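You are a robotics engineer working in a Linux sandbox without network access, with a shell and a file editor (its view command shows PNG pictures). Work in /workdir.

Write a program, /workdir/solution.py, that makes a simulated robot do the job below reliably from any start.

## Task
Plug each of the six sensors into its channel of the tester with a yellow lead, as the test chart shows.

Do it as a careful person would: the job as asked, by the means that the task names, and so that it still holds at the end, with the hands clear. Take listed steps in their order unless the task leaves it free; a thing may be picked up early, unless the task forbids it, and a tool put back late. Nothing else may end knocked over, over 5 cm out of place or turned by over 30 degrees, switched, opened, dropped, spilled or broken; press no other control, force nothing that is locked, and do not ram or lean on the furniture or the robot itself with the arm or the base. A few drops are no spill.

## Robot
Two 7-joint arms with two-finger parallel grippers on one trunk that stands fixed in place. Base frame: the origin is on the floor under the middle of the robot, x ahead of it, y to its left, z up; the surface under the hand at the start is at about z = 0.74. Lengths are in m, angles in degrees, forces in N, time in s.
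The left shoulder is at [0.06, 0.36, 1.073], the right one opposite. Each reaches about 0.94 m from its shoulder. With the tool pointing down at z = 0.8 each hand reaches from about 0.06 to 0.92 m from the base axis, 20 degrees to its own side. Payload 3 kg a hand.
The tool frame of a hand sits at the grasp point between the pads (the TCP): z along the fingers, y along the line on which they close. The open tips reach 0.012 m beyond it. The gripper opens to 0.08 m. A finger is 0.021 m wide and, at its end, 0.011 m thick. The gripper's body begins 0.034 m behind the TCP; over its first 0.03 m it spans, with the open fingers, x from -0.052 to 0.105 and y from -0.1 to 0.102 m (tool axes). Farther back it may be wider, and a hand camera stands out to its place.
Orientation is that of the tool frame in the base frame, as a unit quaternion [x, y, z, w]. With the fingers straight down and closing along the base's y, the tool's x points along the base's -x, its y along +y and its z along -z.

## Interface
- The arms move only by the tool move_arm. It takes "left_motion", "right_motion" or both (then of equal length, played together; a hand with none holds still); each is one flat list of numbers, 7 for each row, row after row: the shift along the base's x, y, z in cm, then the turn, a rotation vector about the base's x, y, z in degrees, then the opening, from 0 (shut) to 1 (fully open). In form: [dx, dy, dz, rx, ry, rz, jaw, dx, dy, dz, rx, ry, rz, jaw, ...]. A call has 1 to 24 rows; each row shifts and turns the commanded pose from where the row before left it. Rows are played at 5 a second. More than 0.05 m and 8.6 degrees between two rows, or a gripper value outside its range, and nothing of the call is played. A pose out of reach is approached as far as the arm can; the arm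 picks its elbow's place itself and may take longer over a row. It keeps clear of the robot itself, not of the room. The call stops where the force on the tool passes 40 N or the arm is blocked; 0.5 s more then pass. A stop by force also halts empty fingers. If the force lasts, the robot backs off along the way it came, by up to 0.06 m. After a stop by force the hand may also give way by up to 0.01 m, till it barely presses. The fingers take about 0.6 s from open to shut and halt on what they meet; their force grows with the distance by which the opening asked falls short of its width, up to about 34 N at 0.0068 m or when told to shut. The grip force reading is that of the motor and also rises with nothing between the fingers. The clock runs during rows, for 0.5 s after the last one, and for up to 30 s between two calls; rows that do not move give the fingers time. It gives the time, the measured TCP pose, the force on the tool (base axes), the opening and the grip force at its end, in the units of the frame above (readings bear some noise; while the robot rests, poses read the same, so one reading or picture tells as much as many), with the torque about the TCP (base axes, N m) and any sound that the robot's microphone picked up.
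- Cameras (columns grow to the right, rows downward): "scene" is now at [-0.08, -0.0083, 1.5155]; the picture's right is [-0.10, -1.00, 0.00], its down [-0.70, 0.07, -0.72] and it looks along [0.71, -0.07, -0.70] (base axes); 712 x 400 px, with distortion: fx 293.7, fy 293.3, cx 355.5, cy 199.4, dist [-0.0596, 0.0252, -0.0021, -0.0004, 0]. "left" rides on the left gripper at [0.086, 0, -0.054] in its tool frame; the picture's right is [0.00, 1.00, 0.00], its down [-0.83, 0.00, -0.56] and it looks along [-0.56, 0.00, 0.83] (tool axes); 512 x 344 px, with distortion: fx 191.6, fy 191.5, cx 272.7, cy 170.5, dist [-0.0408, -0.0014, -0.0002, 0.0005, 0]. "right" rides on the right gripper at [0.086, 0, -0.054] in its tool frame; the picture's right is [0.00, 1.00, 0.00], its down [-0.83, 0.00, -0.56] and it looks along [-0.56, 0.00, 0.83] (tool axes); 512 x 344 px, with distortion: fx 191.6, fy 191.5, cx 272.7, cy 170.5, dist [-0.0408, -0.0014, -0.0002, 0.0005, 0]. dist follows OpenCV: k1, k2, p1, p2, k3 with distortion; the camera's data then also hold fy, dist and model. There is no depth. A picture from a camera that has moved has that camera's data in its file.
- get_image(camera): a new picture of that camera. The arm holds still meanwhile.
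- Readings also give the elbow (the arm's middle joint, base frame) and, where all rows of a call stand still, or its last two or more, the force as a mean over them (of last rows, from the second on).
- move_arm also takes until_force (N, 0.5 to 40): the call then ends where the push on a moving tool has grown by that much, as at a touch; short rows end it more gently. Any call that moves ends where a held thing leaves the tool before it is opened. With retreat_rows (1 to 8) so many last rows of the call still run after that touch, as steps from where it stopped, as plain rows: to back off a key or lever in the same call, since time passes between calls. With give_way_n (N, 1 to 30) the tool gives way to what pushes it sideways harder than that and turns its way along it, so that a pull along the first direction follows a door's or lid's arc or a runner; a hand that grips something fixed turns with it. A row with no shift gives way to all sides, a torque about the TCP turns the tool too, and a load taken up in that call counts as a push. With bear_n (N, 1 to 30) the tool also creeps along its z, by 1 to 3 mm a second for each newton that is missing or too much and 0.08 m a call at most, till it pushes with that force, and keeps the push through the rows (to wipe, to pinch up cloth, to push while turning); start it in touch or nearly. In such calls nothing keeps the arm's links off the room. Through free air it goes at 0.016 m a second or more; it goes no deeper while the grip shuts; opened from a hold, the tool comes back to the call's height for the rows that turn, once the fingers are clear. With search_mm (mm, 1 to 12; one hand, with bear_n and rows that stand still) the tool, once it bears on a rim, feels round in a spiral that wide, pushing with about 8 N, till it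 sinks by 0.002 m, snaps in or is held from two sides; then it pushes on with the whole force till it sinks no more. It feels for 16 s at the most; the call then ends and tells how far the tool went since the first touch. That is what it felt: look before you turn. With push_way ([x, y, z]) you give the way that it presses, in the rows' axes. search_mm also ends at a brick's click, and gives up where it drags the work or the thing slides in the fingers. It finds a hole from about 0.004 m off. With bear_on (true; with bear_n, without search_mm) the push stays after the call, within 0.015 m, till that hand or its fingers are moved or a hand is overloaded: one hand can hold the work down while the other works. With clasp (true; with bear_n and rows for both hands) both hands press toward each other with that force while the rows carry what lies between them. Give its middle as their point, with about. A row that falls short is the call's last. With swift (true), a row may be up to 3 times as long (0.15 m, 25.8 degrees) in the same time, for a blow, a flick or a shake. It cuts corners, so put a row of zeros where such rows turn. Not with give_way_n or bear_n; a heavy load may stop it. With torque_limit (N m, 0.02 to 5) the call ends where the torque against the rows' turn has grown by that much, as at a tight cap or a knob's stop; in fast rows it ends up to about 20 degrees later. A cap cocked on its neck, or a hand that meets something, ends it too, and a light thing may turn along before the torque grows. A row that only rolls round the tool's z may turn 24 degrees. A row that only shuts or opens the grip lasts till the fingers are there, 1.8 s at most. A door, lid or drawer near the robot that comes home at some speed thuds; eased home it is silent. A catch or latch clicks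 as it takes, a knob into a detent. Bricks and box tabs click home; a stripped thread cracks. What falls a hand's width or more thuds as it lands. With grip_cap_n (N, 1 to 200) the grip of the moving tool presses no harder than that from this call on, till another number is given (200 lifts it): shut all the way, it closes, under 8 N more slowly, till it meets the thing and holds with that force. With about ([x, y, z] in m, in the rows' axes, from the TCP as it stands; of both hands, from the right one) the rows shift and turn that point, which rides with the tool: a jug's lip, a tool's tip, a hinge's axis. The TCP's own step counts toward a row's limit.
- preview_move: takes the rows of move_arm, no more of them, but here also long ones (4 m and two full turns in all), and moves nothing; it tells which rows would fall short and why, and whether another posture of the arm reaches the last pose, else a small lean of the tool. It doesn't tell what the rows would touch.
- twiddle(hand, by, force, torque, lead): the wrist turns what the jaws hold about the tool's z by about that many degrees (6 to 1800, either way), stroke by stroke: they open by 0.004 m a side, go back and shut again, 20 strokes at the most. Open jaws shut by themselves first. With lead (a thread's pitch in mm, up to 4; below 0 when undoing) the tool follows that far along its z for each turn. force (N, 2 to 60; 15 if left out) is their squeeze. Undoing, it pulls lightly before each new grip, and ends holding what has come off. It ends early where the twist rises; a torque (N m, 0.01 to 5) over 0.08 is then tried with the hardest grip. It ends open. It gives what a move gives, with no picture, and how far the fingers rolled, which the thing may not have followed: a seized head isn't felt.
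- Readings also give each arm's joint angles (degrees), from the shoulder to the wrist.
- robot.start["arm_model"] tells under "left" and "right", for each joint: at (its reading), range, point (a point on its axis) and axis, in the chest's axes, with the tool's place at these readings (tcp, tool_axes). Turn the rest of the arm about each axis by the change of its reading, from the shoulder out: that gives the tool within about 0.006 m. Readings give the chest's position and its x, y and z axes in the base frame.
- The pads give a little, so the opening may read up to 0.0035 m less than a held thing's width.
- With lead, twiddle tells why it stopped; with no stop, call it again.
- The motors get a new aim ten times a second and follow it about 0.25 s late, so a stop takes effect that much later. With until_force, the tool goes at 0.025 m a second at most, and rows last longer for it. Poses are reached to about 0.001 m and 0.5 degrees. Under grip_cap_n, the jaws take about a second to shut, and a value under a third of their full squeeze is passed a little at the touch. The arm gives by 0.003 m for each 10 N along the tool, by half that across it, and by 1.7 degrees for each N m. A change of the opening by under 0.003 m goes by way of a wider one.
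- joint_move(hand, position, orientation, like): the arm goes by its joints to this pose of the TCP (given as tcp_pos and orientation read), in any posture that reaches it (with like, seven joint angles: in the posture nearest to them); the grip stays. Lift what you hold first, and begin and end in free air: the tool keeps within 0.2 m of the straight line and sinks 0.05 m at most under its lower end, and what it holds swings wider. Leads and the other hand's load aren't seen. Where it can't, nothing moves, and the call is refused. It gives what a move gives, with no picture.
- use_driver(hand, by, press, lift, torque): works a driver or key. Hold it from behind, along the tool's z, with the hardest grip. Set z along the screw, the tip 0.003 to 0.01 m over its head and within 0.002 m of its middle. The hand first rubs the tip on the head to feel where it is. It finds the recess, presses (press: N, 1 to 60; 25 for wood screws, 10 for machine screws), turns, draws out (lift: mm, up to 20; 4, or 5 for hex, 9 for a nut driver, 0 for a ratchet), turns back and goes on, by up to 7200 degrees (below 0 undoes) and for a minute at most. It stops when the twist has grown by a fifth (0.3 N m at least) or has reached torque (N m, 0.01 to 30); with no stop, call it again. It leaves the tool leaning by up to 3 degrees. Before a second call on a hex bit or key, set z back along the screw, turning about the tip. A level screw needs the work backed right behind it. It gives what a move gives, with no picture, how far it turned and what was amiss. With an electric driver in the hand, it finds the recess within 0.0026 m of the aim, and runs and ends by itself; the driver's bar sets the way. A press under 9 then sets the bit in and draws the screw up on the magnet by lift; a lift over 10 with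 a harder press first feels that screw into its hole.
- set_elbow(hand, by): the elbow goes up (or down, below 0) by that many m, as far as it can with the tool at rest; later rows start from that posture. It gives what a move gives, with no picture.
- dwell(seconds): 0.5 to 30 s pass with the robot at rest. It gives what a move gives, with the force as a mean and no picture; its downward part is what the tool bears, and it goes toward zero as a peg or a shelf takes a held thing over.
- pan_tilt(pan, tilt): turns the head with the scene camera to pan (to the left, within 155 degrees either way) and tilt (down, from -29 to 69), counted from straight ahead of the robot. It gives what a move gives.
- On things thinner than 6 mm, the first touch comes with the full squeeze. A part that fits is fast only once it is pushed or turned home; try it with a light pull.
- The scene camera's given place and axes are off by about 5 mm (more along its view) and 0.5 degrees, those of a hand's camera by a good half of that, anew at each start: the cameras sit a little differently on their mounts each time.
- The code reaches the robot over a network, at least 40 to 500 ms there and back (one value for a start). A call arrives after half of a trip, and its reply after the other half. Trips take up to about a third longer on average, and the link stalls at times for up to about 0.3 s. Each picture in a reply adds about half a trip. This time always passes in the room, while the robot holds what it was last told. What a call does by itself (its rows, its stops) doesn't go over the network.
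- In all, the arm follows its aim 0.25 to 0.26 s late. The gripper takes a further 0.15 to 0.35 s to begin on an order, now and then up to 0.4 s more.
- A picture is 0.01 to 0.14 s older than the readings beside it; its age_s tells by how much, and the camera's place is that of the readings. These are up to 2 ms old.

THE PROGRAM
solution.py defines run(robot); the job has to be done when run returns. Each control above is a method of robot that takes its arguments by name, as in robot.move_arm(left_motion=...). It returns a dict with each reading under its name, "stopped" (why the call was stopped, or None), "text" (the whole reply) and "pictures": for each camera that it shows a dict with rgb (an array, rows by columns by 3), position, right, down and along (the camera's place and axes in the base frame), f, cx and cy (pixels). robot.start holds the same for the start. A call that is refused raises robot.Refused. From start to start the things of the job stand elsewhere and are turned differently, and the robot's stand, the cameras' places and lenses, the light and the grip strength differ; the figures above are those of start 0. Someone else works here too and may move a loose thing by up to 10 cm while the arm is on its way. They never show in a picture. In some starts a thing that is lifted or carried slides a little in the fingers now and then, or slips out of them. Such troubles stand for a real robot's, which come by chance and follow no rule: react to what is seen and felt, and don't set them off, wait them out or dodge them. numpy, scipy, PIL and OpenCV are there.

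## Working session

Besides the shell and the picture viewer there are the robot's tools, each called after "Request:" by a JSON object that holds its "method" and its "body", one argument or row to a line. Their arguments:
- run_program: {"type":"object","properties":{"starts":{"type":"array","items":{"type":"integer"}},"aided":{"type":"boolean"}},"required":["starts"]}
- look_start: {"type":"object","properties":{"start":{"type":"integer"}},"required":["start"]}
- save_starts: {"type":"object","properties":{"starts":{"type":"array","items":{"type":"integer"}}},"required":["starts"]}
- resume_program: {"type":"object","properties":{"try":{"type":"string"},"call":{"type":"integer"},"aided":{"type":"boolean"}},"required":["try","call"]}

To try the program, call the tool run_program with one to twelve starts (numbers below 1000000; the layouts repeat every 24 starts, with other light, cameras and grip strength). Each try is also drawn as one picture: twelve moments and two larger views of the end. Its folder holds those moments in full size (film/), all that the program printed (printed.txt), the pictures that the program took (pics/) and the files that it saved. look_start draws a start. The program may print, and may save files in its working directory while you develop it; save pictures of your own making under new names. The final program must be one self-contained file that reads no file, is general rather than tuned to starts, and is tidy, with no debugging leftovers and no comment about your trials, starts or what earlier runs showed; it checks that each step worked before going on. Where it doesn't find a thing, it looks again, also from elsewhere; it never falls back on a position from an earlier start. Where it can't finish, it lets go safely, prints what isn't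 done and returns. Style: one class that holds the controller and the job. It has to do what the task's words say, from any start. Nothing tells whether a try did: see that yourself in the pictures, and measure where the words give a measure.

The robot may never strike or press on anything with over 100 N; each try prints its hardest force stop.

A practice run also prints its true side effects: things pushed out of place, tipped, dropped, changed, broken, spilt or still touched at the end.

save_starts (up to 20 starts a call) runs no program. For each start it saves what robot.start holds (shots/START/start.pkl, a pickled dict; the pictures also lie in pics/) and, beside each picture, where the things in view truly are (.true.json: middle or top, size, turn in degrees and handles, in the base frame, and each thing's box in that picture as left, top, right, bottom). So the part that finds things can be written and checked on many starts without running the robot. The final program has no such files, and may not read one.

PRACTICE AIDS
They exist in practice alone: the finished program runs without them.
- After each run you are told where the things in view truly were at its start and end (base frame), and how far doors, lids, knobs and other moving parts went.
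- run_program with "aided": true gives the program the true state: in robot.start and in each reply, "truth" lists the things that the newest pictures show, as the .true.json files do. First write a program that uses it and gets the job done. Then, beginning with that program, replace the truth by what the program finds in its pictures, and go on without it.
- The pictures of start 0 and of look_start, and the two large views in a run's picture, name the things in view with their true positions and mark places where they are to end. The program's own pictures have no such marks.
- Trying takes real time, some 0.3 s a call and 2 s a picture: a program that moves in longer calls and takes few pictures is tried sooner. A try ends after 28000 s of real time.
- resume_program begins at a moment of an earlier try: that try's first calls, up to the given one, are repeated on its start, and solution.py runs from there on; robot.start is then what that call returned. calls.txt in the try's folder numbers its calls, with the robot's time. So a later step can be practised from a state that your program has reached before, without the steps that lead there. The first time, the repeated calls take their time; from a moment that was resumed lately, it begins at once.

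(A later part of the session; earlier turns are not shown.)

```bash
cd /workdir/dev; python3 build.py final; awk 'length>120' ../solution.py | wc -l; wc -l ../solution.py; grep -n "note\|truth\|open(" ../solution.py; cat p/00_head.py p/05_control.py p/10_view.py
```

```text
1178 lines
0
1177 ../solution.py
424:        """The channel for each colour, from two views; also notes where the board stands."""
"""Wires six sensors to the channels of a tester, as the test chart shows.

For each lead one hand lifts a plug off the table, the other hand takes the plug that then hangs
below it, and the two plug their ends into the channel and the sensor.
"""
import itertools

import cv2
import numpy as np
from scipy import ndimage
from scipy.optimize import least_squares, linear_sum_assignment
from scipy.spatial.transform import Rotation

HANDS = ("left", "right")
OTHER = {"left": "right", "right": "left"}
SIDE = {"left": 1, "right": -1}
X, Y, Z = np.eye(3)
FLIP = np.diag([1.0, -1, -1])

# Sizes of the parts (m).
TABLE = 0.74
SOCKET_HEIGHT = 0.061
SEAT_DEPTH = 0.009
PITCH = 0.048
PLUG_HALF = 0.025
BODY_HALF = 0.0063
LEAD_WIDTH = 0.0475
LEAD_LEG = 0.16

# Weight of a lead (N).
LEAD_WEIGHT = 0.31

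# Corners of a plug's bevelled body, of its boot and of the first bit of cable, with z along the pin (m).
RING = np.array([(np.cos(a), np.sin(a), 0) for a in np.arange(12) * np.pi / 6])
BODY = np.array([np.multiply(signs, (0.0051, 0.0051, 0.0117) + bevel) - 0.0009 * Z
                 for signs in itertools.product((-1, 1), repeat=3) for bevel in 0.0012 * np.eye(3)])
BOOT = np.r_[0.004 * RING - 0.0138 * Z, 0.0025 * RING - 0.0237 * Z]
CABLE = np.r_[0.0021 * RING - 0.0237 * Z, 0.0021 * RING - 0.046 * Z]

# Leeway of a plug's fitted pose along and about the base's axes (mm, degrees).
LYING = (9, 9, 0.01, 0.01, 0.01, 20)
HANGING = (9, 9, 9, 4, 4, 40)

# Leeway of a hand camera on its mount, along and about its own axes (mm, degrees).
CAMERA_SEAT = (1.7, 1.7, 5, 0.2, 0.2, 0.25)

# Tilts of a hand that holds a plug upright: at the tester and at the sensors.
SIDE_TILT = 59
FRONT_TILT = 66

# Gap between the fingers as they come down on a lying plug, and how far above its centre an upright one is held (m).
PICK_OPENING = 0.025
GRIP_HEIGHT = 0.0055

# Height of the lower plug of a lead that is held up (m).
HANG_HEIGHT = 0.94

# The arms' posture at rest, with the wrist bent down (degrees).
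HOME_JOINTS = [6, -10, 0, 126, -15, 66, -77]

HUES = {"red": 0, "yellow": 44, "green": 135, "blue": 220, "purple": 280}


def unit(v):
    v = np.asarray(v, float)
    return v / np.linalg.norm(v, axis=-1, keepdims=True)


def turn(axis, degrees):
    return Rotation.from_rotvec(np.asarray(axis, float) * degrees, degrees=True).as_matrix()


def heading(degrees):
    return turn(Z, degrees)[:, 0]


def bearing(v):
    return np.degrees(np.arctan2(v[1], v[0]))


def wrap(degrees, period=360):
    return (degrees + period / 2) % period - period / 2


def to_pixels(view, points):
    """Columns and rows at which a view shows points of the base frame."""
    c = (np.asarray(points, float) - view["place"]) @ view["axes"]
    depth = np.maximum(c[..., 2], 1e-3)
    x, y = c[..., 0] / depth, c[..., 1] / depth
    k1, k2, p1, p2, k3 = view["dist"]
    r = np.minimum(x * x + y * y, 4.0)
    gain = 1 + r * (k1 + r * (k2 + r * k3))
    u = view["f"] * (x * gain + 2 * p1 * x * y + p2 * (r + 2 * x * x)) + view["cx"]
    v = view["fy"] * (y * gain + p1 * (r + 2 * y * y) + 2 * p2 * x * y) + view["cy"]
    return np.stack([u, v], -1)


def to_rays(view, pixels):
    matrix = np.array([[view["f"], 0, view["cx"]], [0, view["fy"], view["cy"]], [0, 0, 1]])
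    flat = cv2.undistortPointsIter(np.asarray(pixels, float).reshape(-1, 1, 2), matrix, np.asarray(view["dist"], float),
                                   None, None, (3, 30, 1e-9)).reshape(-1, 2)
    return unit(np.c_[flat, np.ones(len(flat))] @ view["axes"].T)


def sample(view, image, points, outside=0.0):
    """Values of an image of this view at points of the base frame."""
    pixels = to_pixels(view, points).astype(np.float32)
    shape = pixels.shape[:-1]
    pixels = pixels.reshape(-1, 2)
    count = len(pixels)
    pixels = np.resize(pixels, (-(-count // 512), 512, 2))
    values = cv2.remap(image, pixels, None, cv2.INTER_LINEAR, borderValue=(outside,) * 3)
    return values.reshape(-1, *image.shape[2:])[:count].reshape(*shape, *image.shape[2:])


def grid(middle, half_rows, half_columns, step, down=-X, right=-Y):
    """Points of a plane, laid out as a picture; level planes have ahead at the top."""
    rows, columns = (np.arange(-round(h / step), round(h / step) + 1) * step for h in (half_rows, half_columns))
    return np.asarray(middle) + rows[:, None, None] * down + columns[None, :, None] * right


def match(image, template):
    pad = template.shape[0] // 2
    image = cv2.copyMakeBorder(image.astype(np.float32), pad, pad, pad, pad, cv2.BORDER_REPLICATE)
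    return cv2.matchTemplate(image, template.astype(np.float32), cv2.TM_CCOEFF_NORMED)


def peaks(score, spacing, floor):
    rows, columns = np.nonzero((score == ndimage.maximum_filter(score, spacing)) & (score > floor))
    return sorted(zip(rows, columns), key=lambda at: -score[at])


def colour_name(rgb):
    hue, saturation, _ = cv2.cvtColor(np.float32([[rgb]]), cv2.COLOR_RGB2HSV)[0, 0]
    return "white" if saturation < 0.3 else min(HUES, key=lambda name: abs(wrap(hue - HUES[name])))


class Wiring:
    """The controller and the job.

    A pose is x, y, z, yaw, tilt and roll. At yaw 0 the hand's camera is ahead of the fingers, and yaw turns it toward
    the hand's own side; tilt swings the fingers from straight down toward the camera's side. Sockets 0 to 5 are the
    tester's and 6 to 11 the sensors', each from left to right. A step that fails raises RuntimeError.
    """

    def __init__(self, robot):
        self.robot = robot
        self.now = robot.start
        self.jaw = dict.fromkeys(HANDS, 1.0)
        self.grip = dict.fromkeys(HANDS)
        self.seat = {hand: np.zeros(6) for hand in HANDS}
        self.table_colour = {}
        self.sockets = self.board = self.upper = None
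        self.seated = {}
        self.route = []
        self.missed = []
        self.heard = []
        self.setbacks = 0
        self.lower_height = HANG_HEIGHT

    # ---- Arms

    def pose(self, hand):
        axes = Rotation.from_quat(self.now[hand + "_orientation"]).as_matrix()
        yaw, roll, tilt = Rotation.from_matrix(axes @ FLIP).as_euler("ZXY", degrees=True)
        return np.r_[self.now[hand + "_tcp_pos"], wrap(SIDE[hand] * yaw - 118) + 118, -tilt, roll]

    @staticmethod
    def tool_axes(hand, pose):
        return Rotation.from_euler("ZXY", (SIDE[hand] * pose[3], pose[5], -pose[4]), degrees=True).as_matrix() @ FLIP

    def width(self, hand):
        return self.now[hand + "_gripper_width"]

    def take_reply(self, reply):
        """Keeps the readings and sounds of a reply and checks that the held plugs are still there."""
        self.now = {**self.now, **reply}
        self.note_reply(reply)
        for line in reply["text"].splitlines():
            if line.startswith("heard:"):
                self.heard += line[6:].replace(",", " ").split()
        stopped = reply.get("stopped") or ""
        lost = [hand for hand in HANDS if self.grip[hand]
                and (self.width(hand) < 0.0008 or "left the tool" in stopped and f"{hand} hand" in stopped)]
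        for hand in HANDS:
            if hand in lost:
                self.grip[hand] = None
            elif self.grip[hand] and self.width(hand) < 0.0095:
                self.grip[hand]["square"] = False
        if lost:
            raise RuntimeError(f"a plug slipped out of the {lost[0]} hand")

    def motions(self, rows):
        """The robot's arguments for these rows of each hand, with the jaws as they are meant to stand."""
        return {hand + "_motion": [float(value) for row in rows[hand] for value in (*row, self.jaw[hand])]
                for hand in rows}

    def play(self, rows, **options):
        self.take_reply(self.robot.move_arm(**self.motions(rows), **options))

    def rows_along(self, hand, poses):
        turns = Rotation.from_matrix([self.tool_axes(hand, pose) for pose in poses])
        return np.c_[100 * np.diff(poses[:, :3], axis=0), (turns[1:] * turns[:-1].inv()).as_rotvec(degrees=True)]

    def move(self, goals, step=0.045, least=1, **options):
        """Takes the hands smoothly to their poses in at least so many rows; tells whether they got there."""
        starts = {hand: self.pose(hand) for hand in goals}
        ways = {hand: np.r_[goal, np.zeros(6 - len(goal))] - starts[hand] for hand, goal in goals.items()}
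        count = 1.6 * max(max(np.linalg.norm(way[:3]) / step, np.linalg.norm(way[3:]) / 8) for way in ways.values())
        calls = int(count // 24) + 1
        ease = 0.5 - 0.5 * np.cos(np.linspace(0, np.pi, max(int(count / calls) + 1, least) + 1))
        for call in range(calls):
            shares = (call + ease[:, None]) / calls
            self.play({hand: self.rows_along(hand, starts[hand] + shares * ways[hand]) for hand in goals}, **options)
            if self.now["stopped"]:
                return False
        errors = [self.pose(hand) - starts[hand] - ways[hand] for hand in goals]
        self.note("   moved", {h[0]: np.round(self.pose(h), 3).tolist() for h in goals}, [np.round(e[:3] * 1000).tolist() for e in errors], [np.round(self.now[h + "_joint angles"]).astype(int).tolist() for h in goals])
        return all(np.linalg.norm(error[:3]) < 0.02 and np.linalg.norm(error[3:]) < 6 for error in errors)

    def go(self, goals, **options):
        """A move that has to arrive; it is tried a second time, more slowly."""
        if not self.move(goals, **options) and not self.move(goals, **{**options, "step": 0.015}):
            raise RuntimeError("an arm can't get to its place")

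    def settle(self, hand, goal):
        """Takes out what is left of the way to a pose."""
        for _ in range(2):
            if np.linalg.norm(self.pose(hand)[:3] - goal[:3]) > 0.001:
                self.move({hand: goal}, step=0.005, least=2)

    def shifted(self, hand, shift):
        return self.pose(hand) + np.r_[shift, 0, 0, 0]

    def hold_still(self, hand, rows, **options):
        self.play({hand: np.zeros((rows, 6))}, **options)

    def set_jaw(self, hand, opening):
        self.grip[hand] = None
        self.jaw[hand] = opening / 0.08
        self.hold_still(hand, 2)

    def shut_on_plug(self, hand, tip, tilt, square=True):
        """Shuts the fingers on a plug and tells whether they hold it.

        Its pin ends at tip, and it stands upright at that tilt of the hand. A plug that doesn't sit square in the
        fingers is only fit to hold its lead up by.
        """
        self.set_jaw(hand, 0)
        self.hold_still(hand, 1)
        self.note("shut", hand, self.width(hand), self.now[hand + "_finger_force"])
        if not 0.0105 < self.width(hand) < 0.0148:
            return False
        pose = self.pose(hand)
        tip = (tip - pose[:3]) @ self.tool_axes(hand, pose) * (1, 0, 1)
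        self.grip[hand] = {"tip": tip, "tilt": tilt, "square": square, "tries": 0}
        return True

    def bears_second_lead(self, hand):
        """Weighs what hangs from a hand, for as long as the noise leaves the answer in doubt."""
        excess = []
        while len(excess) < 6 and abs(sum(excess)) <= 0.11 * np.sqrt(len(excess)):
            self.take_reply(self.robot.dwell(seconds=6))
            excess.append(-self.now[hand + "_mean force"][2] - 1.5 * LEAD_WEIGHT)
        self.note("weigh", hand, np.round(np.add(excess, 1.5 * LEAD_WEIGHT), 2).tolist())
        return sum(excess) > 0

    def can_reach(self, hand, goal):
        rows = self.rows_along(hand, np.linspace(self.pose(hand), goal, 7))
        reply = self.robot.preview_move(**self.motions({hand: rows}))
        self.note("preview", reply["text"][:200])
        return "fall short" not in reply["text"]

    # ---- Pictures

    def placed(self, view):
        """Sets a view's place and axes from its given ones and the camera's fitted seat (mm, degrees)."""
        seat = self.seat.get(view["camera"], np.zeros(6))
        given = np.column_stack([view["right"], view["down"], view["along"]])
        view["place"] = view["position"] + given @ seat[:3] / 1000
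        view["axes"] = given @ turn(seat[3:], 1)
        return view

    def make_view(self, camera, picture):
        return self.placed({**picture, "camera": camera, "rgb": np.float32(picture["rgb"])})

    def look(self, camera):
        reply = self.robot.get_image(camera=camera)
        self.note_look(camera, reply)
        self.take_reply(reply)
        return self.make_view(camera, reply["pictures"][camera])

    def look_with_both(self, ahead, outward, height, yaw, tilt):
        self.go({hand: np.r_[self.beside(hand, ahead, outward, height), yaw, tilt] for hand in HANDS})
        return [self.look(hand) for hand in HANDS]
```

```bash
cd /workdir/dev; cat p/20_sockets.py p/30_chart.py p/40_plugs.py p/50_room.py
```

```text
    # ---- Sockets

    @staticmethod
    def socket_template(kind, step):
        reach, hole, rim = (0.016, 0.0033, 0.012) if kind == "channel" else (0.0065, 0.0038, 1.0)
        radius = np.linalg.norm(grid([0, 0, 0], reach, reach, step), axis=-1)
        return cv2.GaussianBlur(np.float32((radius > hole) & (radius < rim)), None, 0.0012 / step)

    def socket_score(self, view, kind, points, step):
        patch = sample(view, view["rgb"], points)
        return match(patch.mean(-1) if kind == "channel" else patch.max(-1), self.socket_template(kind, step)), patch

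    def find_sockets(self, view):
        """The tester's six rings and the row of sensors before them, each from left to right."""
        step = 0.0015
        points = grid([0.72, 0, TABLE + SOCKET_HEIGHT], 0.27, 0.36, step)
        score, patch = self.socket_score(view, "channel", points, step)
        rings = np.array([points[at] for at in peaks(score, 15, 0.7)[:12]]).reshape(-1, 3)
        steps = np.arange(6)[:, None] / 5
        rows = [a + steps * (b - a) for a in rings for b in rings
                if a[1] > b[1] and abs(np.linalg.norm(b - a) / (5 * PITCH) - 1) < 0.1]
        rows = [row for row in rows if np.linalg.norm(row[:, None] - rings, axis=-1).min(1).max() < 0.004]
        if not rows:
            return None
        channels = rows[0]
        along = unit(channels[5] - channels[0])
        front = np.cross(along, Z)
        points = grid(channels.mean(0) + 0.14 * front, 0.09, 0.18, step, front, along)
        score, patch = self.socket_score(view, "sensor", points, step)
        score = ndimage.maximum_filter(score, 3) + 3 * ndimage.uniform_filter(np.ptp(patch, axis=-1), 9) / patch.mean()
        pitch = np.linalg.norm(channels[5] - channels[0]) / 5 / step
        comb = sum(ndimage.shift(score, (0, -(k - 2.5) * pitch), order=1) for k in range(6))
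        row, column = np.unravel_index(comb.argmax(), comb.shape)
        shift = (0.05 + row * step) * front + (column * step - 0.18) * along
        return np.vstack([channels, channels + shift]) if comb.max() > 6 else None

    def sight_socket(self, view, index, reach):
        """The pixel at which a view shows this socket, if it does so clearly."""
        kind = "channel" if index < 6 else "sensor"
        sight = self.sockets[index] - view["place"]
        if np.linalg.norm(sight) > 0.48 or unit(sight)[2] > -0.55:
            return None
        step = 0.0004
        points = grid(self.sockets[index], 0.016 + reach, 0.016 + reach, step)
        score, _ = self.socket_score(view, kind, points, step)
        score[np.linalg.norm(points - self.sockets[index], axis=-1) > reach] = 0
        if score.max() < 0.88:
            return None
        weight = np.maximum(score - 0.95 * score.max(), 0)
        return to_pixels(view, np.tensordot(weight, points, 2) / weight.sum())

    def adjust(self, views):
        """Fits the sockets and the seats of both hand cameras to all views together."""
        for reach in (0.008, 0.003):
            sights = [(view, {k: self.sight_socket(view, k, reach) for k in range(12)}) for view in views]
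            sights = [(view, {k: pixel for k, pixel in seen.items() if pixel is not None}) for view, seen in sights]
            sights = [(view, list(seen), np.array(list(seen.values()))) for view, seen in sights if seen]
            guess = self.sockets

            def misfit(x):
                self.seat = dict(zip(HANDS, x[:12].reshape(2, 6)))
                self.sockets = guess + x[12:].reshape(12, 3) / 1000
                errors = [(to_pixels(self.placed(view), self.sockets[seen]) - pixels).ravel() / 0.25
                          for view, seen, pixels in sights]
                bends = [np.diff(row, 2, axis=0).ravel() / 0.0004 for row in (self.sockets[:6], self.sockets[6:])]
                return np.concatenate(errors + bends + [x[:12] / np.tile(CAMERA_SEAT, 2), x[12:] / 20])

            start = np.r_[self.seat["left"], self.seat["right"], np.zeros(36)]
            errors = misfit(least_squares(misfit, start, loss="soft_l1", f_scale=2).x)
        counts = np.bincount([k for _, seen, _ in sights for k in seen], minlength=12)
        self.note("adjust", counts, np.median(np.abs(errors)), np.abs(errors).max(), self.seat, self.sockets[[0, 5, 6, 11]])
        return min(counts[:6].sum(), counts[6:].sum()) >= 14 and np.median(np.abs(errors)) < 1.5

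    def read_sensors(self, views):
        """The colours of the sensors, from left to right."""
        rim = 0.0072 * np.array([heading(a) for a in range(0, 360, 20)])
        colours = []
        for view in views:
            white = np.median(sample(view, view["rgb"], self.sockets[:6, None] + rim), (0, 1))
            colours.append(np.median(sample(view, view["rgb"], self.sockets[6:, None] + rim), 1) / white)
        return [colour_name(rgb) for rgb in np.median(colours, 0)]

    # ---- Chart

    @staticmethod
    def swatch_pixels(view):
        """Middles of the small, square, strongly coloured patches in a view, by colour."""
        rgb = cv2.GaussianBlur(view["rgb"], None, 0.7)
        grey = rgb[rgb.mean(-1) > np.median(rgb.mean(-1))]
        rgb = rgb / np.median(grey, 0)
        labels, count = ndimage.label(np.ptp(rgb, axis=-1) > 0.42 * rgb.max(-1))
        found = []
        for k in 1 + np.nonzero(np.bincount(labels.ravel())[1:] > 100)[0]:
            pixels = np.float32(np.argwhere(labels == k)[:, ::-1])
            sides = np.add(cv2.minAreaRect(pixels)[1], 1)
            if len(pixels) > 0.75 * sides.prod() and sides.max() < min(2 * sides.min(), 60):
                found.append((colour_name(np.median(rgb[labels == k], 0)), pixels.mean(0)))
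        return found

    @staticmethod
    def triangulate(sights):
        """The point nearest to the rays of (view, pixel) pairs, and how far they miss it."""
        across = [np.eye(3) - np.outer(ray, ray) for ray in (to_rays(view, pixel)[0] for view, pixel in sights)]
        point = np.linalg.solve(sum(across), sum(m @ view["place"] for m, (view, _) in zip(across, sights)))
        return point, max(np.linalg.norm(m @ (point - view["place"])) for m, (view, _) in zip(across, sights))

    @staticmethod
    def read_digits(glyphs):
        """The digits 1 to 6, each used once, that fit six ink pictures best, and the worst fit."""
        def boxed(ink):
            x, y, width, height = cv2.boundingRect(np.uint8(ink > 0.5 * ink.max()))
            ink = cv2.resize(np.float32(ink[y:y + height, x:x + width]), (20, 30), interpolation=cv2.INTER_AREA)
            ink = cv2.GaussianBlur(ink, None, 1.2).ravel()
            return unit(ink - ink.mean())

        fonts = cv2.FONT_HERSHEY_SIMPLEX, cv2.FONT_HERSHEY_DUPLEX, cv2.FONT_HERSHEY_COMPLEX
        models = [[boxed(cv2.putText(np.zeros((120, 120), np.uint8), str(digit), (15, 100), font, 3.5, 255, weight))
                   for font in fonts for weight in (12, 18)] for digit in range(1, 7)]
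        fit = np.einsum("gp,dmp->gdm", [boxed(glyph) for glyph in glyphs], models).max(-1)
        rows, digits = linear_sum_assignment(-fit)
        return (digits + 1).tolist(), fit[rows, digits].min()

    def read_channels(self, views):
        """The numbers printed behind the tester's sockets, from left to right."""
        along = unit(self.sockets[5] - self.sockets[0])
        front = np.cross(along, Z)
        glyphs = []
        for socket in self.sockets[:6]:
            view = min(views, key=lambda v: np.linalg.norm(v["place"] - socket))
            patch = sample(view, view["rgb"], grid(socket - 0.036 * front, 0.019, 0.018, 0.0005, front, along)).mean(-1)
            glyphs.append(np.maximum(patch - np.median(patch), 0))
        return self.read_digits(glyphs)

    def read_chart(self, views):
        """The channel for each colour, from two views; also notes where the board stands."""
        spots = {}
        for name, first in self.swatch_pixels(views[0]):
            for other, second in self.swatch_pixels(views[1]):
                point, miss = self.triangulate([(views[0], first), (views[1], second)])
                if name == other and miss < 0.002 and point[2] > TABLE:
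                    spots[name] = point
        if len(spots) < len(HUES):
            return None
        column = np.array(sorted(spots.values(), key=lambda point: -point[2]))
        down = unit(column[-1] - column[0])
        pitch = np.median(np.linalg.norm(np.diff(column, axis=0), axis=1))
        step = pitch / 48

        def agreement(right):
            points = grid(column.mean(0) + 4 * pitch * right, 2.5 * pitch, 4.8 * pitch, 4 * step, down, right)
            faces = [sample(view, view["rgb"], points).mean(-1) for view in views]
            a, b = (cv2.GaussianBlur(face, None, 0.8) - cv2.GaussianBlur(face, None, 3) for face in faces)
            return (a * b).sum()

        level = unit(np.cross(Z, down)) if abs(down[2]) < 0.995 else -Y
        right = max((turn(down, a) @ level for a in np.arange(-8, 8.1, 0.5)), key=agreement)
        slots = {name: round((point - column[0]) @ down / pitch) for name, point in spots.items()}
        readings = []
        for first in range(max(slots.values()) - 5, 1):
            rows = range(first, first + 6)
            glyphs = []
            for row in rows:
                number = column[0] + pitch * (row * down + 8.33 * right)
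                points = grid(number, 0.48 * pitch, 0.45 * pitch, step, down, right)
                patch = np.mean([sample(view, view["rgb"], points).mean(-1) for view in views], 0)
                glyphs.append(np.maximum(np.percentile(patch, 70) - patch, 1e-6))
            digits, fit = self.read_digits(glyphs)
            names = {row: "white" for row in rows} | {row: name for name, row in slots.items()}
            readings.append((fit, {names[row]: digit for row, digit in zip(rows, digits)}, first))
        fit, chart, first = max(readings, key=lambda reading: reading[0], default=(0, {}, 0))
        if fit < 0.4 or len(chart) < 6:
            return None
        middle = column[0] + pitch * ((first + 2.2) * down + 4 * right)
        self.board = middle, np.column_stack([down, right, np.cross(down, right)]), (3.9 * pitch, 5.1 * pitch, 0.004)
        return chart

    # ---- Plugs

    def learn_table(self, view):
        points = grid(self.beside(view["camera"], 0, 0.28, TABLE), 0.1, 0.1, 0.005)
        self.table_colour[view["camera"]] = np.median(sample(view, view["rgb"], points), (0, 1))

    def tones(self, view):
        """Two images from 0 to 1: how black and how yellow a view is, next to the table."""
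        if "black" not in view:
            rgb = cv2.GaussianBlur(view["rgb"], None, 0.5) / np.float32(self.table_colour[view["camera"]])
            red, green, blue = rgb.transpose(2, 0, 1)
            level = rgb.max(-1)
            around = np.clip(cv2.medianBlur(np.uint8(np.clip(level * 100, 0, 255)), 71) / np.float32(100), 0.7, 1.15)
            view["black"] = np.clip((0.75 - level / around) / 0.3, 0, 1)
            yellow = (np.minimum(red, 1.3 * green) - blue) / (red + 0.15)
            broad = cv2.morphologyEx(yellow, cv2.MORPH_OPEN, np.ones((21, 21)))
            view["yellow"] = np.clip((yellow - 0.5 * broad - 0.1) / 0.45, 0, 1)
        return view["black"], view["yellow"]

    def plug_score(self, view, centres, pins, cable):
        """How well plugs with these centres and pin directions explain a view; cable lists where the lead must show."""
        black, yellow = self.tones(view)
        centres, pins = np.broadcast_arrays(centres, pins)
        sides = unit(np.cross(pins, centres - view["place"]))

        def mean(image, alongs, asides):
            return np.mean([sample(view, image, centres + a * pins + b * sides) for a in alongs for b in asides], 0)

        body = mean(black, (-0.011, -0.001, 0.008), (-0.004, 0.004)) * 0.75 + mean(black, (-0.019,), (0,)) * 0.25
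        around = mean(black, (-0.008, 0.006), (-0.014, 0.014)) + mean(black, (0.024, 0.03), (-0.005, 0.005))
        return np.minimum(body - 0.6 * around, 1.2 * mean(yellow, -np.array(cable), (0,)))

    def plug_misfit(self, view, pixels, centre, axes):
        """What is left of the black and the yellow at these pixels once the plug is drawn over them."""
        def outline(corners):
            hull = cv2.convexHull(np.float32(to_pixels(view, centre + corners @ axes.T)))[:, 0]
            edges = np.roll(hull, -1, 0) - hull
            normals = edges[:, ::-1] * [1, -1] / (np.linalg.norm(edges, axis=1)[:, None] + 1e-9)
            return 0.5 - 0.5 * np.tanh((pixels @ normals.T - (hull * normals).sum(1)).max(1) / 0.8)

        body, boot, cable = outline(BODY), outline(BOOT), outline(CABLE)
        black, yellow = (image[pixels[:, 1], pixels[:, 0]] for image in self.tones(view))
        dark = np.maximum(body, boot) * (1 - cable)
        return np.r_[black - dark, yellow - cable], np.r_[dark, cable]

    def fit_plug(self, views, centre, axes, freedom):
        """Refines a plug's centre and axes (z along the pin) within this leeway; also returns the worst view's fit."""
        def pose(x):
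            return centre + x[:3] / 1000, turn(x[3:], 1) @ axes

        freedom = np.asarray(freedom, float)
        patches = []
        for view in views:
            mask = np.zeros(view["rgb"].shape[:2], np.uint8)
            ends = to_pixels(view, centre + np.outer([-0.032, 0.008], axes[:, 2])).round().astype(int)
            width = 0.03 * view["f"] / ((centre - view["place"]) @ view["axes"][:, 2])
            cv2.line(mask, *map(tuple, ends.tolist()), 1, int(np.clip(width, 5, 80)))
            patches.append(np.argwhere(mask)[:, ::-1])
        x = np.zeros(6)

        def misfit(x):
            return np.concatenate([self.plug_misfit(v, p, *pose(x))[0] for v, p in zip(views, patches)] + [x / freedom])

        def slopes(x):
            steps = np.diag([0.2] * 3 + [1.0] * 3)
            return np.column_stack([(misfit(x + step) - misfit(x - step)) / (2 * step.sum()) for step in steps])

        x = least_squares(misfit, x, slopes, max_nfev=15, xtol=1e-3, ftol=1e-4).x
        fits = []
        for view, pixels in zip(views, patches):
            left, drawn = self.plug_misfit(view, pixels, *pose(x))
            fits.append(1 - (np.abs(left) * drawn).sum() / drawn.sum() if drawn.sum() > 20 else 0.0)
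        return (*pose(x), min(fits))

    def find_lying(self, view):
        """The plugs that lie on the table on the side of this view's hand."""
        points = grid(self.beside(view["camera"], 0.03, 0.27, TABLE + BODY_HALF), 0.27, 0.32, 0.0015)
        black = cv2.blur(sample(view, self.tones(view)[0], points), (5, 5))
        centres = points[(black > 0.55) & (self.clearance(points) > 0.004)]
        if not len(centres):
            return []
        around = sample(view, view["rgb"], centres[:, None] + 0.02 * np.array([heading(a) for a in range(0, 360, 20)]))
        around = around / self.table_colour[view["camera"]]
        centres = centres[((np.ptp(around, axis=-1) < 0.22 * around.max(-1)) & (around.max(-1) > 0.62)).mean(1) > 0.35]
        if not len(centres):
            return []
        pins = np.array([heading(a) for a in range(0, 360, 5)])
        score = self.plug_score(view, centres[:, None], pins, (0.029, 0.034, 0.039, 0.044))
        best, plugs = score.max(1), []
        while best.max() > 0.55:
            k = best.argmax()
            pin = pins[score[k].argmax()]
            centre, axes, fit = self.fit_plug([view], centres[k], np.column_stack([Z, np.cross(pin, Z), pin]), LYING)
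            new = all(np.linalg.norm(centre - plug["centre"]) > 0.011 for plug in plugs)
            if new and fit > 0.6 and self.clearance(centre) > 0.004:
                plugs.append({"centre": centre, "axes": axes, "pin": axes[:, 2], "score": best[k]})
            offsets = centres - centres[k]
            best[(np.abs(offsets @ pin) < 0.026) & (np.abs(np.cross(offsets, pin)[:, 2]) < 0.01)] = 0
        return plugs

    def spot_hanging(self, view, expected):
        """Where a view shows a plug that hangs near this place, or higher up on a lead with a loop in it."""
        points = np.reshape([grid(expected + rise * Z, 0.09, 0.09, 0.002) for rise in (0, 0.035, 0.07, 0.105)], (-1, 3))
        points = points[sample(view, self.tones(view)[0], points) > 0.6]
        if not len(points):
            return None
        pins = unit([(a, b, -1) for a in (-0.3, 0, 0.3) for b in np.linspace(-0.45, 0.45, 13)])
        score = self.plug_score(view, points[:, None], pins, (0.03, 0.037, 0.044, 0.052)).max(1)
        score -= 1.5 * np.linalg.norm((points - expected)[:, :2], axis=1) + points[:, 2] - expected[2]
        self.note("spot", score.max(), points[score.argmax()])
        return points[score.argmax()] if score.max() > 0.48 else None

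    def locate_hanging(self, views, spot):
        """Centre, axes and fit of a hanging plug that the first view shows in the direction of spot."""
        line = spot + np.arange(-0.06, 0.06, 0.001)[:, None] * unit(spot - views[0]["place"])
        pins = unit([(a, b, -1) for a in np.linspace(-0.6, 0.6, 11) for b in np.linspace(-0.6, 0.6, 11)])
        score = sum(self.plug_score(view, line[:, None], pins, (0.028, 0.032, 0.036)) for view in views)
        score = score - 0.3 * pins[:, 2]
        place, pin = np.unravel_index(ndimage.uniform_filter1d(score, 5, axis=0).argmax(), score.shape)
        axes = Rotation.align_vectors(pins[[pin]], [-Z])[0].as_matrix() @ FLIP
        centre, axes, _ = self.fit_plug(views, line[place], axes, HANGING)
        fits = [self.fit_plug(views, centre, axes @ turn(Z, roll), HANGING) for roll in (-20, 20)]
        return max(fits, key=lambda fit: fit[2])

    def cable_below(self, view, centre):
        """Whether a view shows a cable running down from a hanging plug."""
        face = grid(centre - 0.025 * Z, 0.045, 0.035, 0.0005, -Z, unit(np.cross(Z, centre - view["place"])))
        cables = ndimage.binary_opening(sample(view, self.tones(view)[1], face) > 0.6, np.ones((9, 5)))
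        self.note("below", cables.any(1).mean())
        return cables.any(1).mean() > 0.85

    @staticmethod
    def far_plugs(hand, plugs):
        """Which of these lying plugs have the other end of their lead beside them, toward the robot."""
        def gap(pair):
            far, near = (plugs[k] for k in pair)
            beside = far["centre"] + LEAD_WIDTH * SIDE[hand] * np.cross(far["pin"], Z)
            return np.linalg.norm(near["centre"] - beside) + 0.03 * np.linalg.norm(near["pin"] - far["pin"])

        pairs = []
        for pair in sorted(itertools.permutations(range(len(plugs)), 2), key=gap):
            if gap(pair) < 0.035 and not any(set(pair) & set(other) for other in pairs):
                pairs.append(pair)
        return [far for far, _ in pairs]

    @staticmethod
    def free_run(plug, others):
        """How far the cable of a lying plug runs, up to a leg's length, before it meets that of another one."""
        steps = np.arange(0, LEAD_LEG, 0.003)
        own = plug["centre"] - np.outer(steps, plug["pin"])
        cables = np.reshape([other["centre"] - np.outer(steps, other["pin"]) for other in others], (-1, 3))
        meets = (np.linalg.norm(own[:, None] - cables, axis=-1) < 0.005).any(1)
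        return steps[meets].min(initial=LEAD_LEG)

    # ---- Room

    def beside(self, hand, ahead, outward, height):
        """A point given from the middle between tester and sensors, outward to this hand's side."""
        middle = self.sockets.mean(0)
        return np.array([middle[0] + ahead, middle[1] + SIDE[hand] * outward, height])

    def obstacles(self):
        """Boxes (middle, axes, half sizes) around the tester, the sensors, the seated plugs and the chart."""
        along = unit(self.sockets[5] - self.sockets[0])
        axes = np.column_stack([np.cross(Z, along), -along, Z])
        boxes = [(self.sockets[:6].mean(0) + axes @ (0.022, 0, -0.031), axes, (0.051, 0.148, 0.031)),
                 (self.sockets[6:].mean(0) - 0.031 * Z, axes, (0.013, 0.133, 0.031)),
                 (self.sockets[6:].mean(0) - 0.054 * Z, axes, (0.024, 0.152, 0.008)), self.board]
        return boxes + [(self.sockets[k] + 0.025 * Z, axes, (0.008, 0.008, 0.025)) for k in self.seated]

    def clearance(self, points, boxes=None):
        gaps = [np.linalg.norm(np.maximum(np.abs((points - middle) @ axes) - half, 0), axis=-1)
                for middle, axes, half in boxes or self.obstacles()]
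        return np.min(gaps, 0)

    @staticmethod
    def hand_points(opening):
        """Points on the fingers and on the rest of a hand, in its tool frame."""
        fingers = [(x, s * (opening / 2 + y), z) for x in (-0.0105, 0.0105) for s in (-1, 1)
                   for y, z in ((0, 0.012), (0.009, 0.012), (0.014, -0.008), (0.026, -0.03))]
        body = list(itertools.product((-0.032, 0, 0.032), np.linspace(-0.1, 0.1, 15), (-0.034, -0.065, -0.1)))
        body += [(x, y, z) for x, z, half in ((-0.052, -0.045, 0.04), (0.098, -0.048, 0.015), (0.105, -0.07, 0.015))
                 for y in (-half, 0, half)]
        body += [(*(0.055 * heading(a)[:2]), z) for a in range(0, 360, 30) for z in (-0.12, -0.17, -0.22)]
        return np.array(fingers), np.array(body)

    @staticmethod
    def stretch(hand, point, axes):
        """How far the wrist is from the shoulder with the tool at this pose."""
        arm = point - 0.207 * axes[:, 2] - (0.06, 0.36 * SIDE[hand], 1.073)
        along = arm @ axes[:, 2]
        return np.hypot(along, np.linalg.norm(arm - along * axes[:, 2]) - 0.088)

    def has_room(self, hand, pose, lying):
        """Whether an arm reaches this pose on the table and its hand keeps off the room and the lying plugs."""
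        axes = self.tool_axes(hand, pose)
        if not -46 < pose[3] < 282 or self.stretch(hand, pose[:3], axes) > 0.712:
            return False
        fingers, body = (pose[:3] + points @ axes.T for points in self.hand_points(PICK_OPENING))
        boxes = self.obstacles() + [(plug["centre"], plug["axes"], (0.0065, 0.0065, 0.02)) for plug in lying]
        return (self.clearance(fingers).min() > 0.004 and self.clearance(body, boxes).min() > 0.005
                and body[:, 2].min() > TABLE + 0.005)
```

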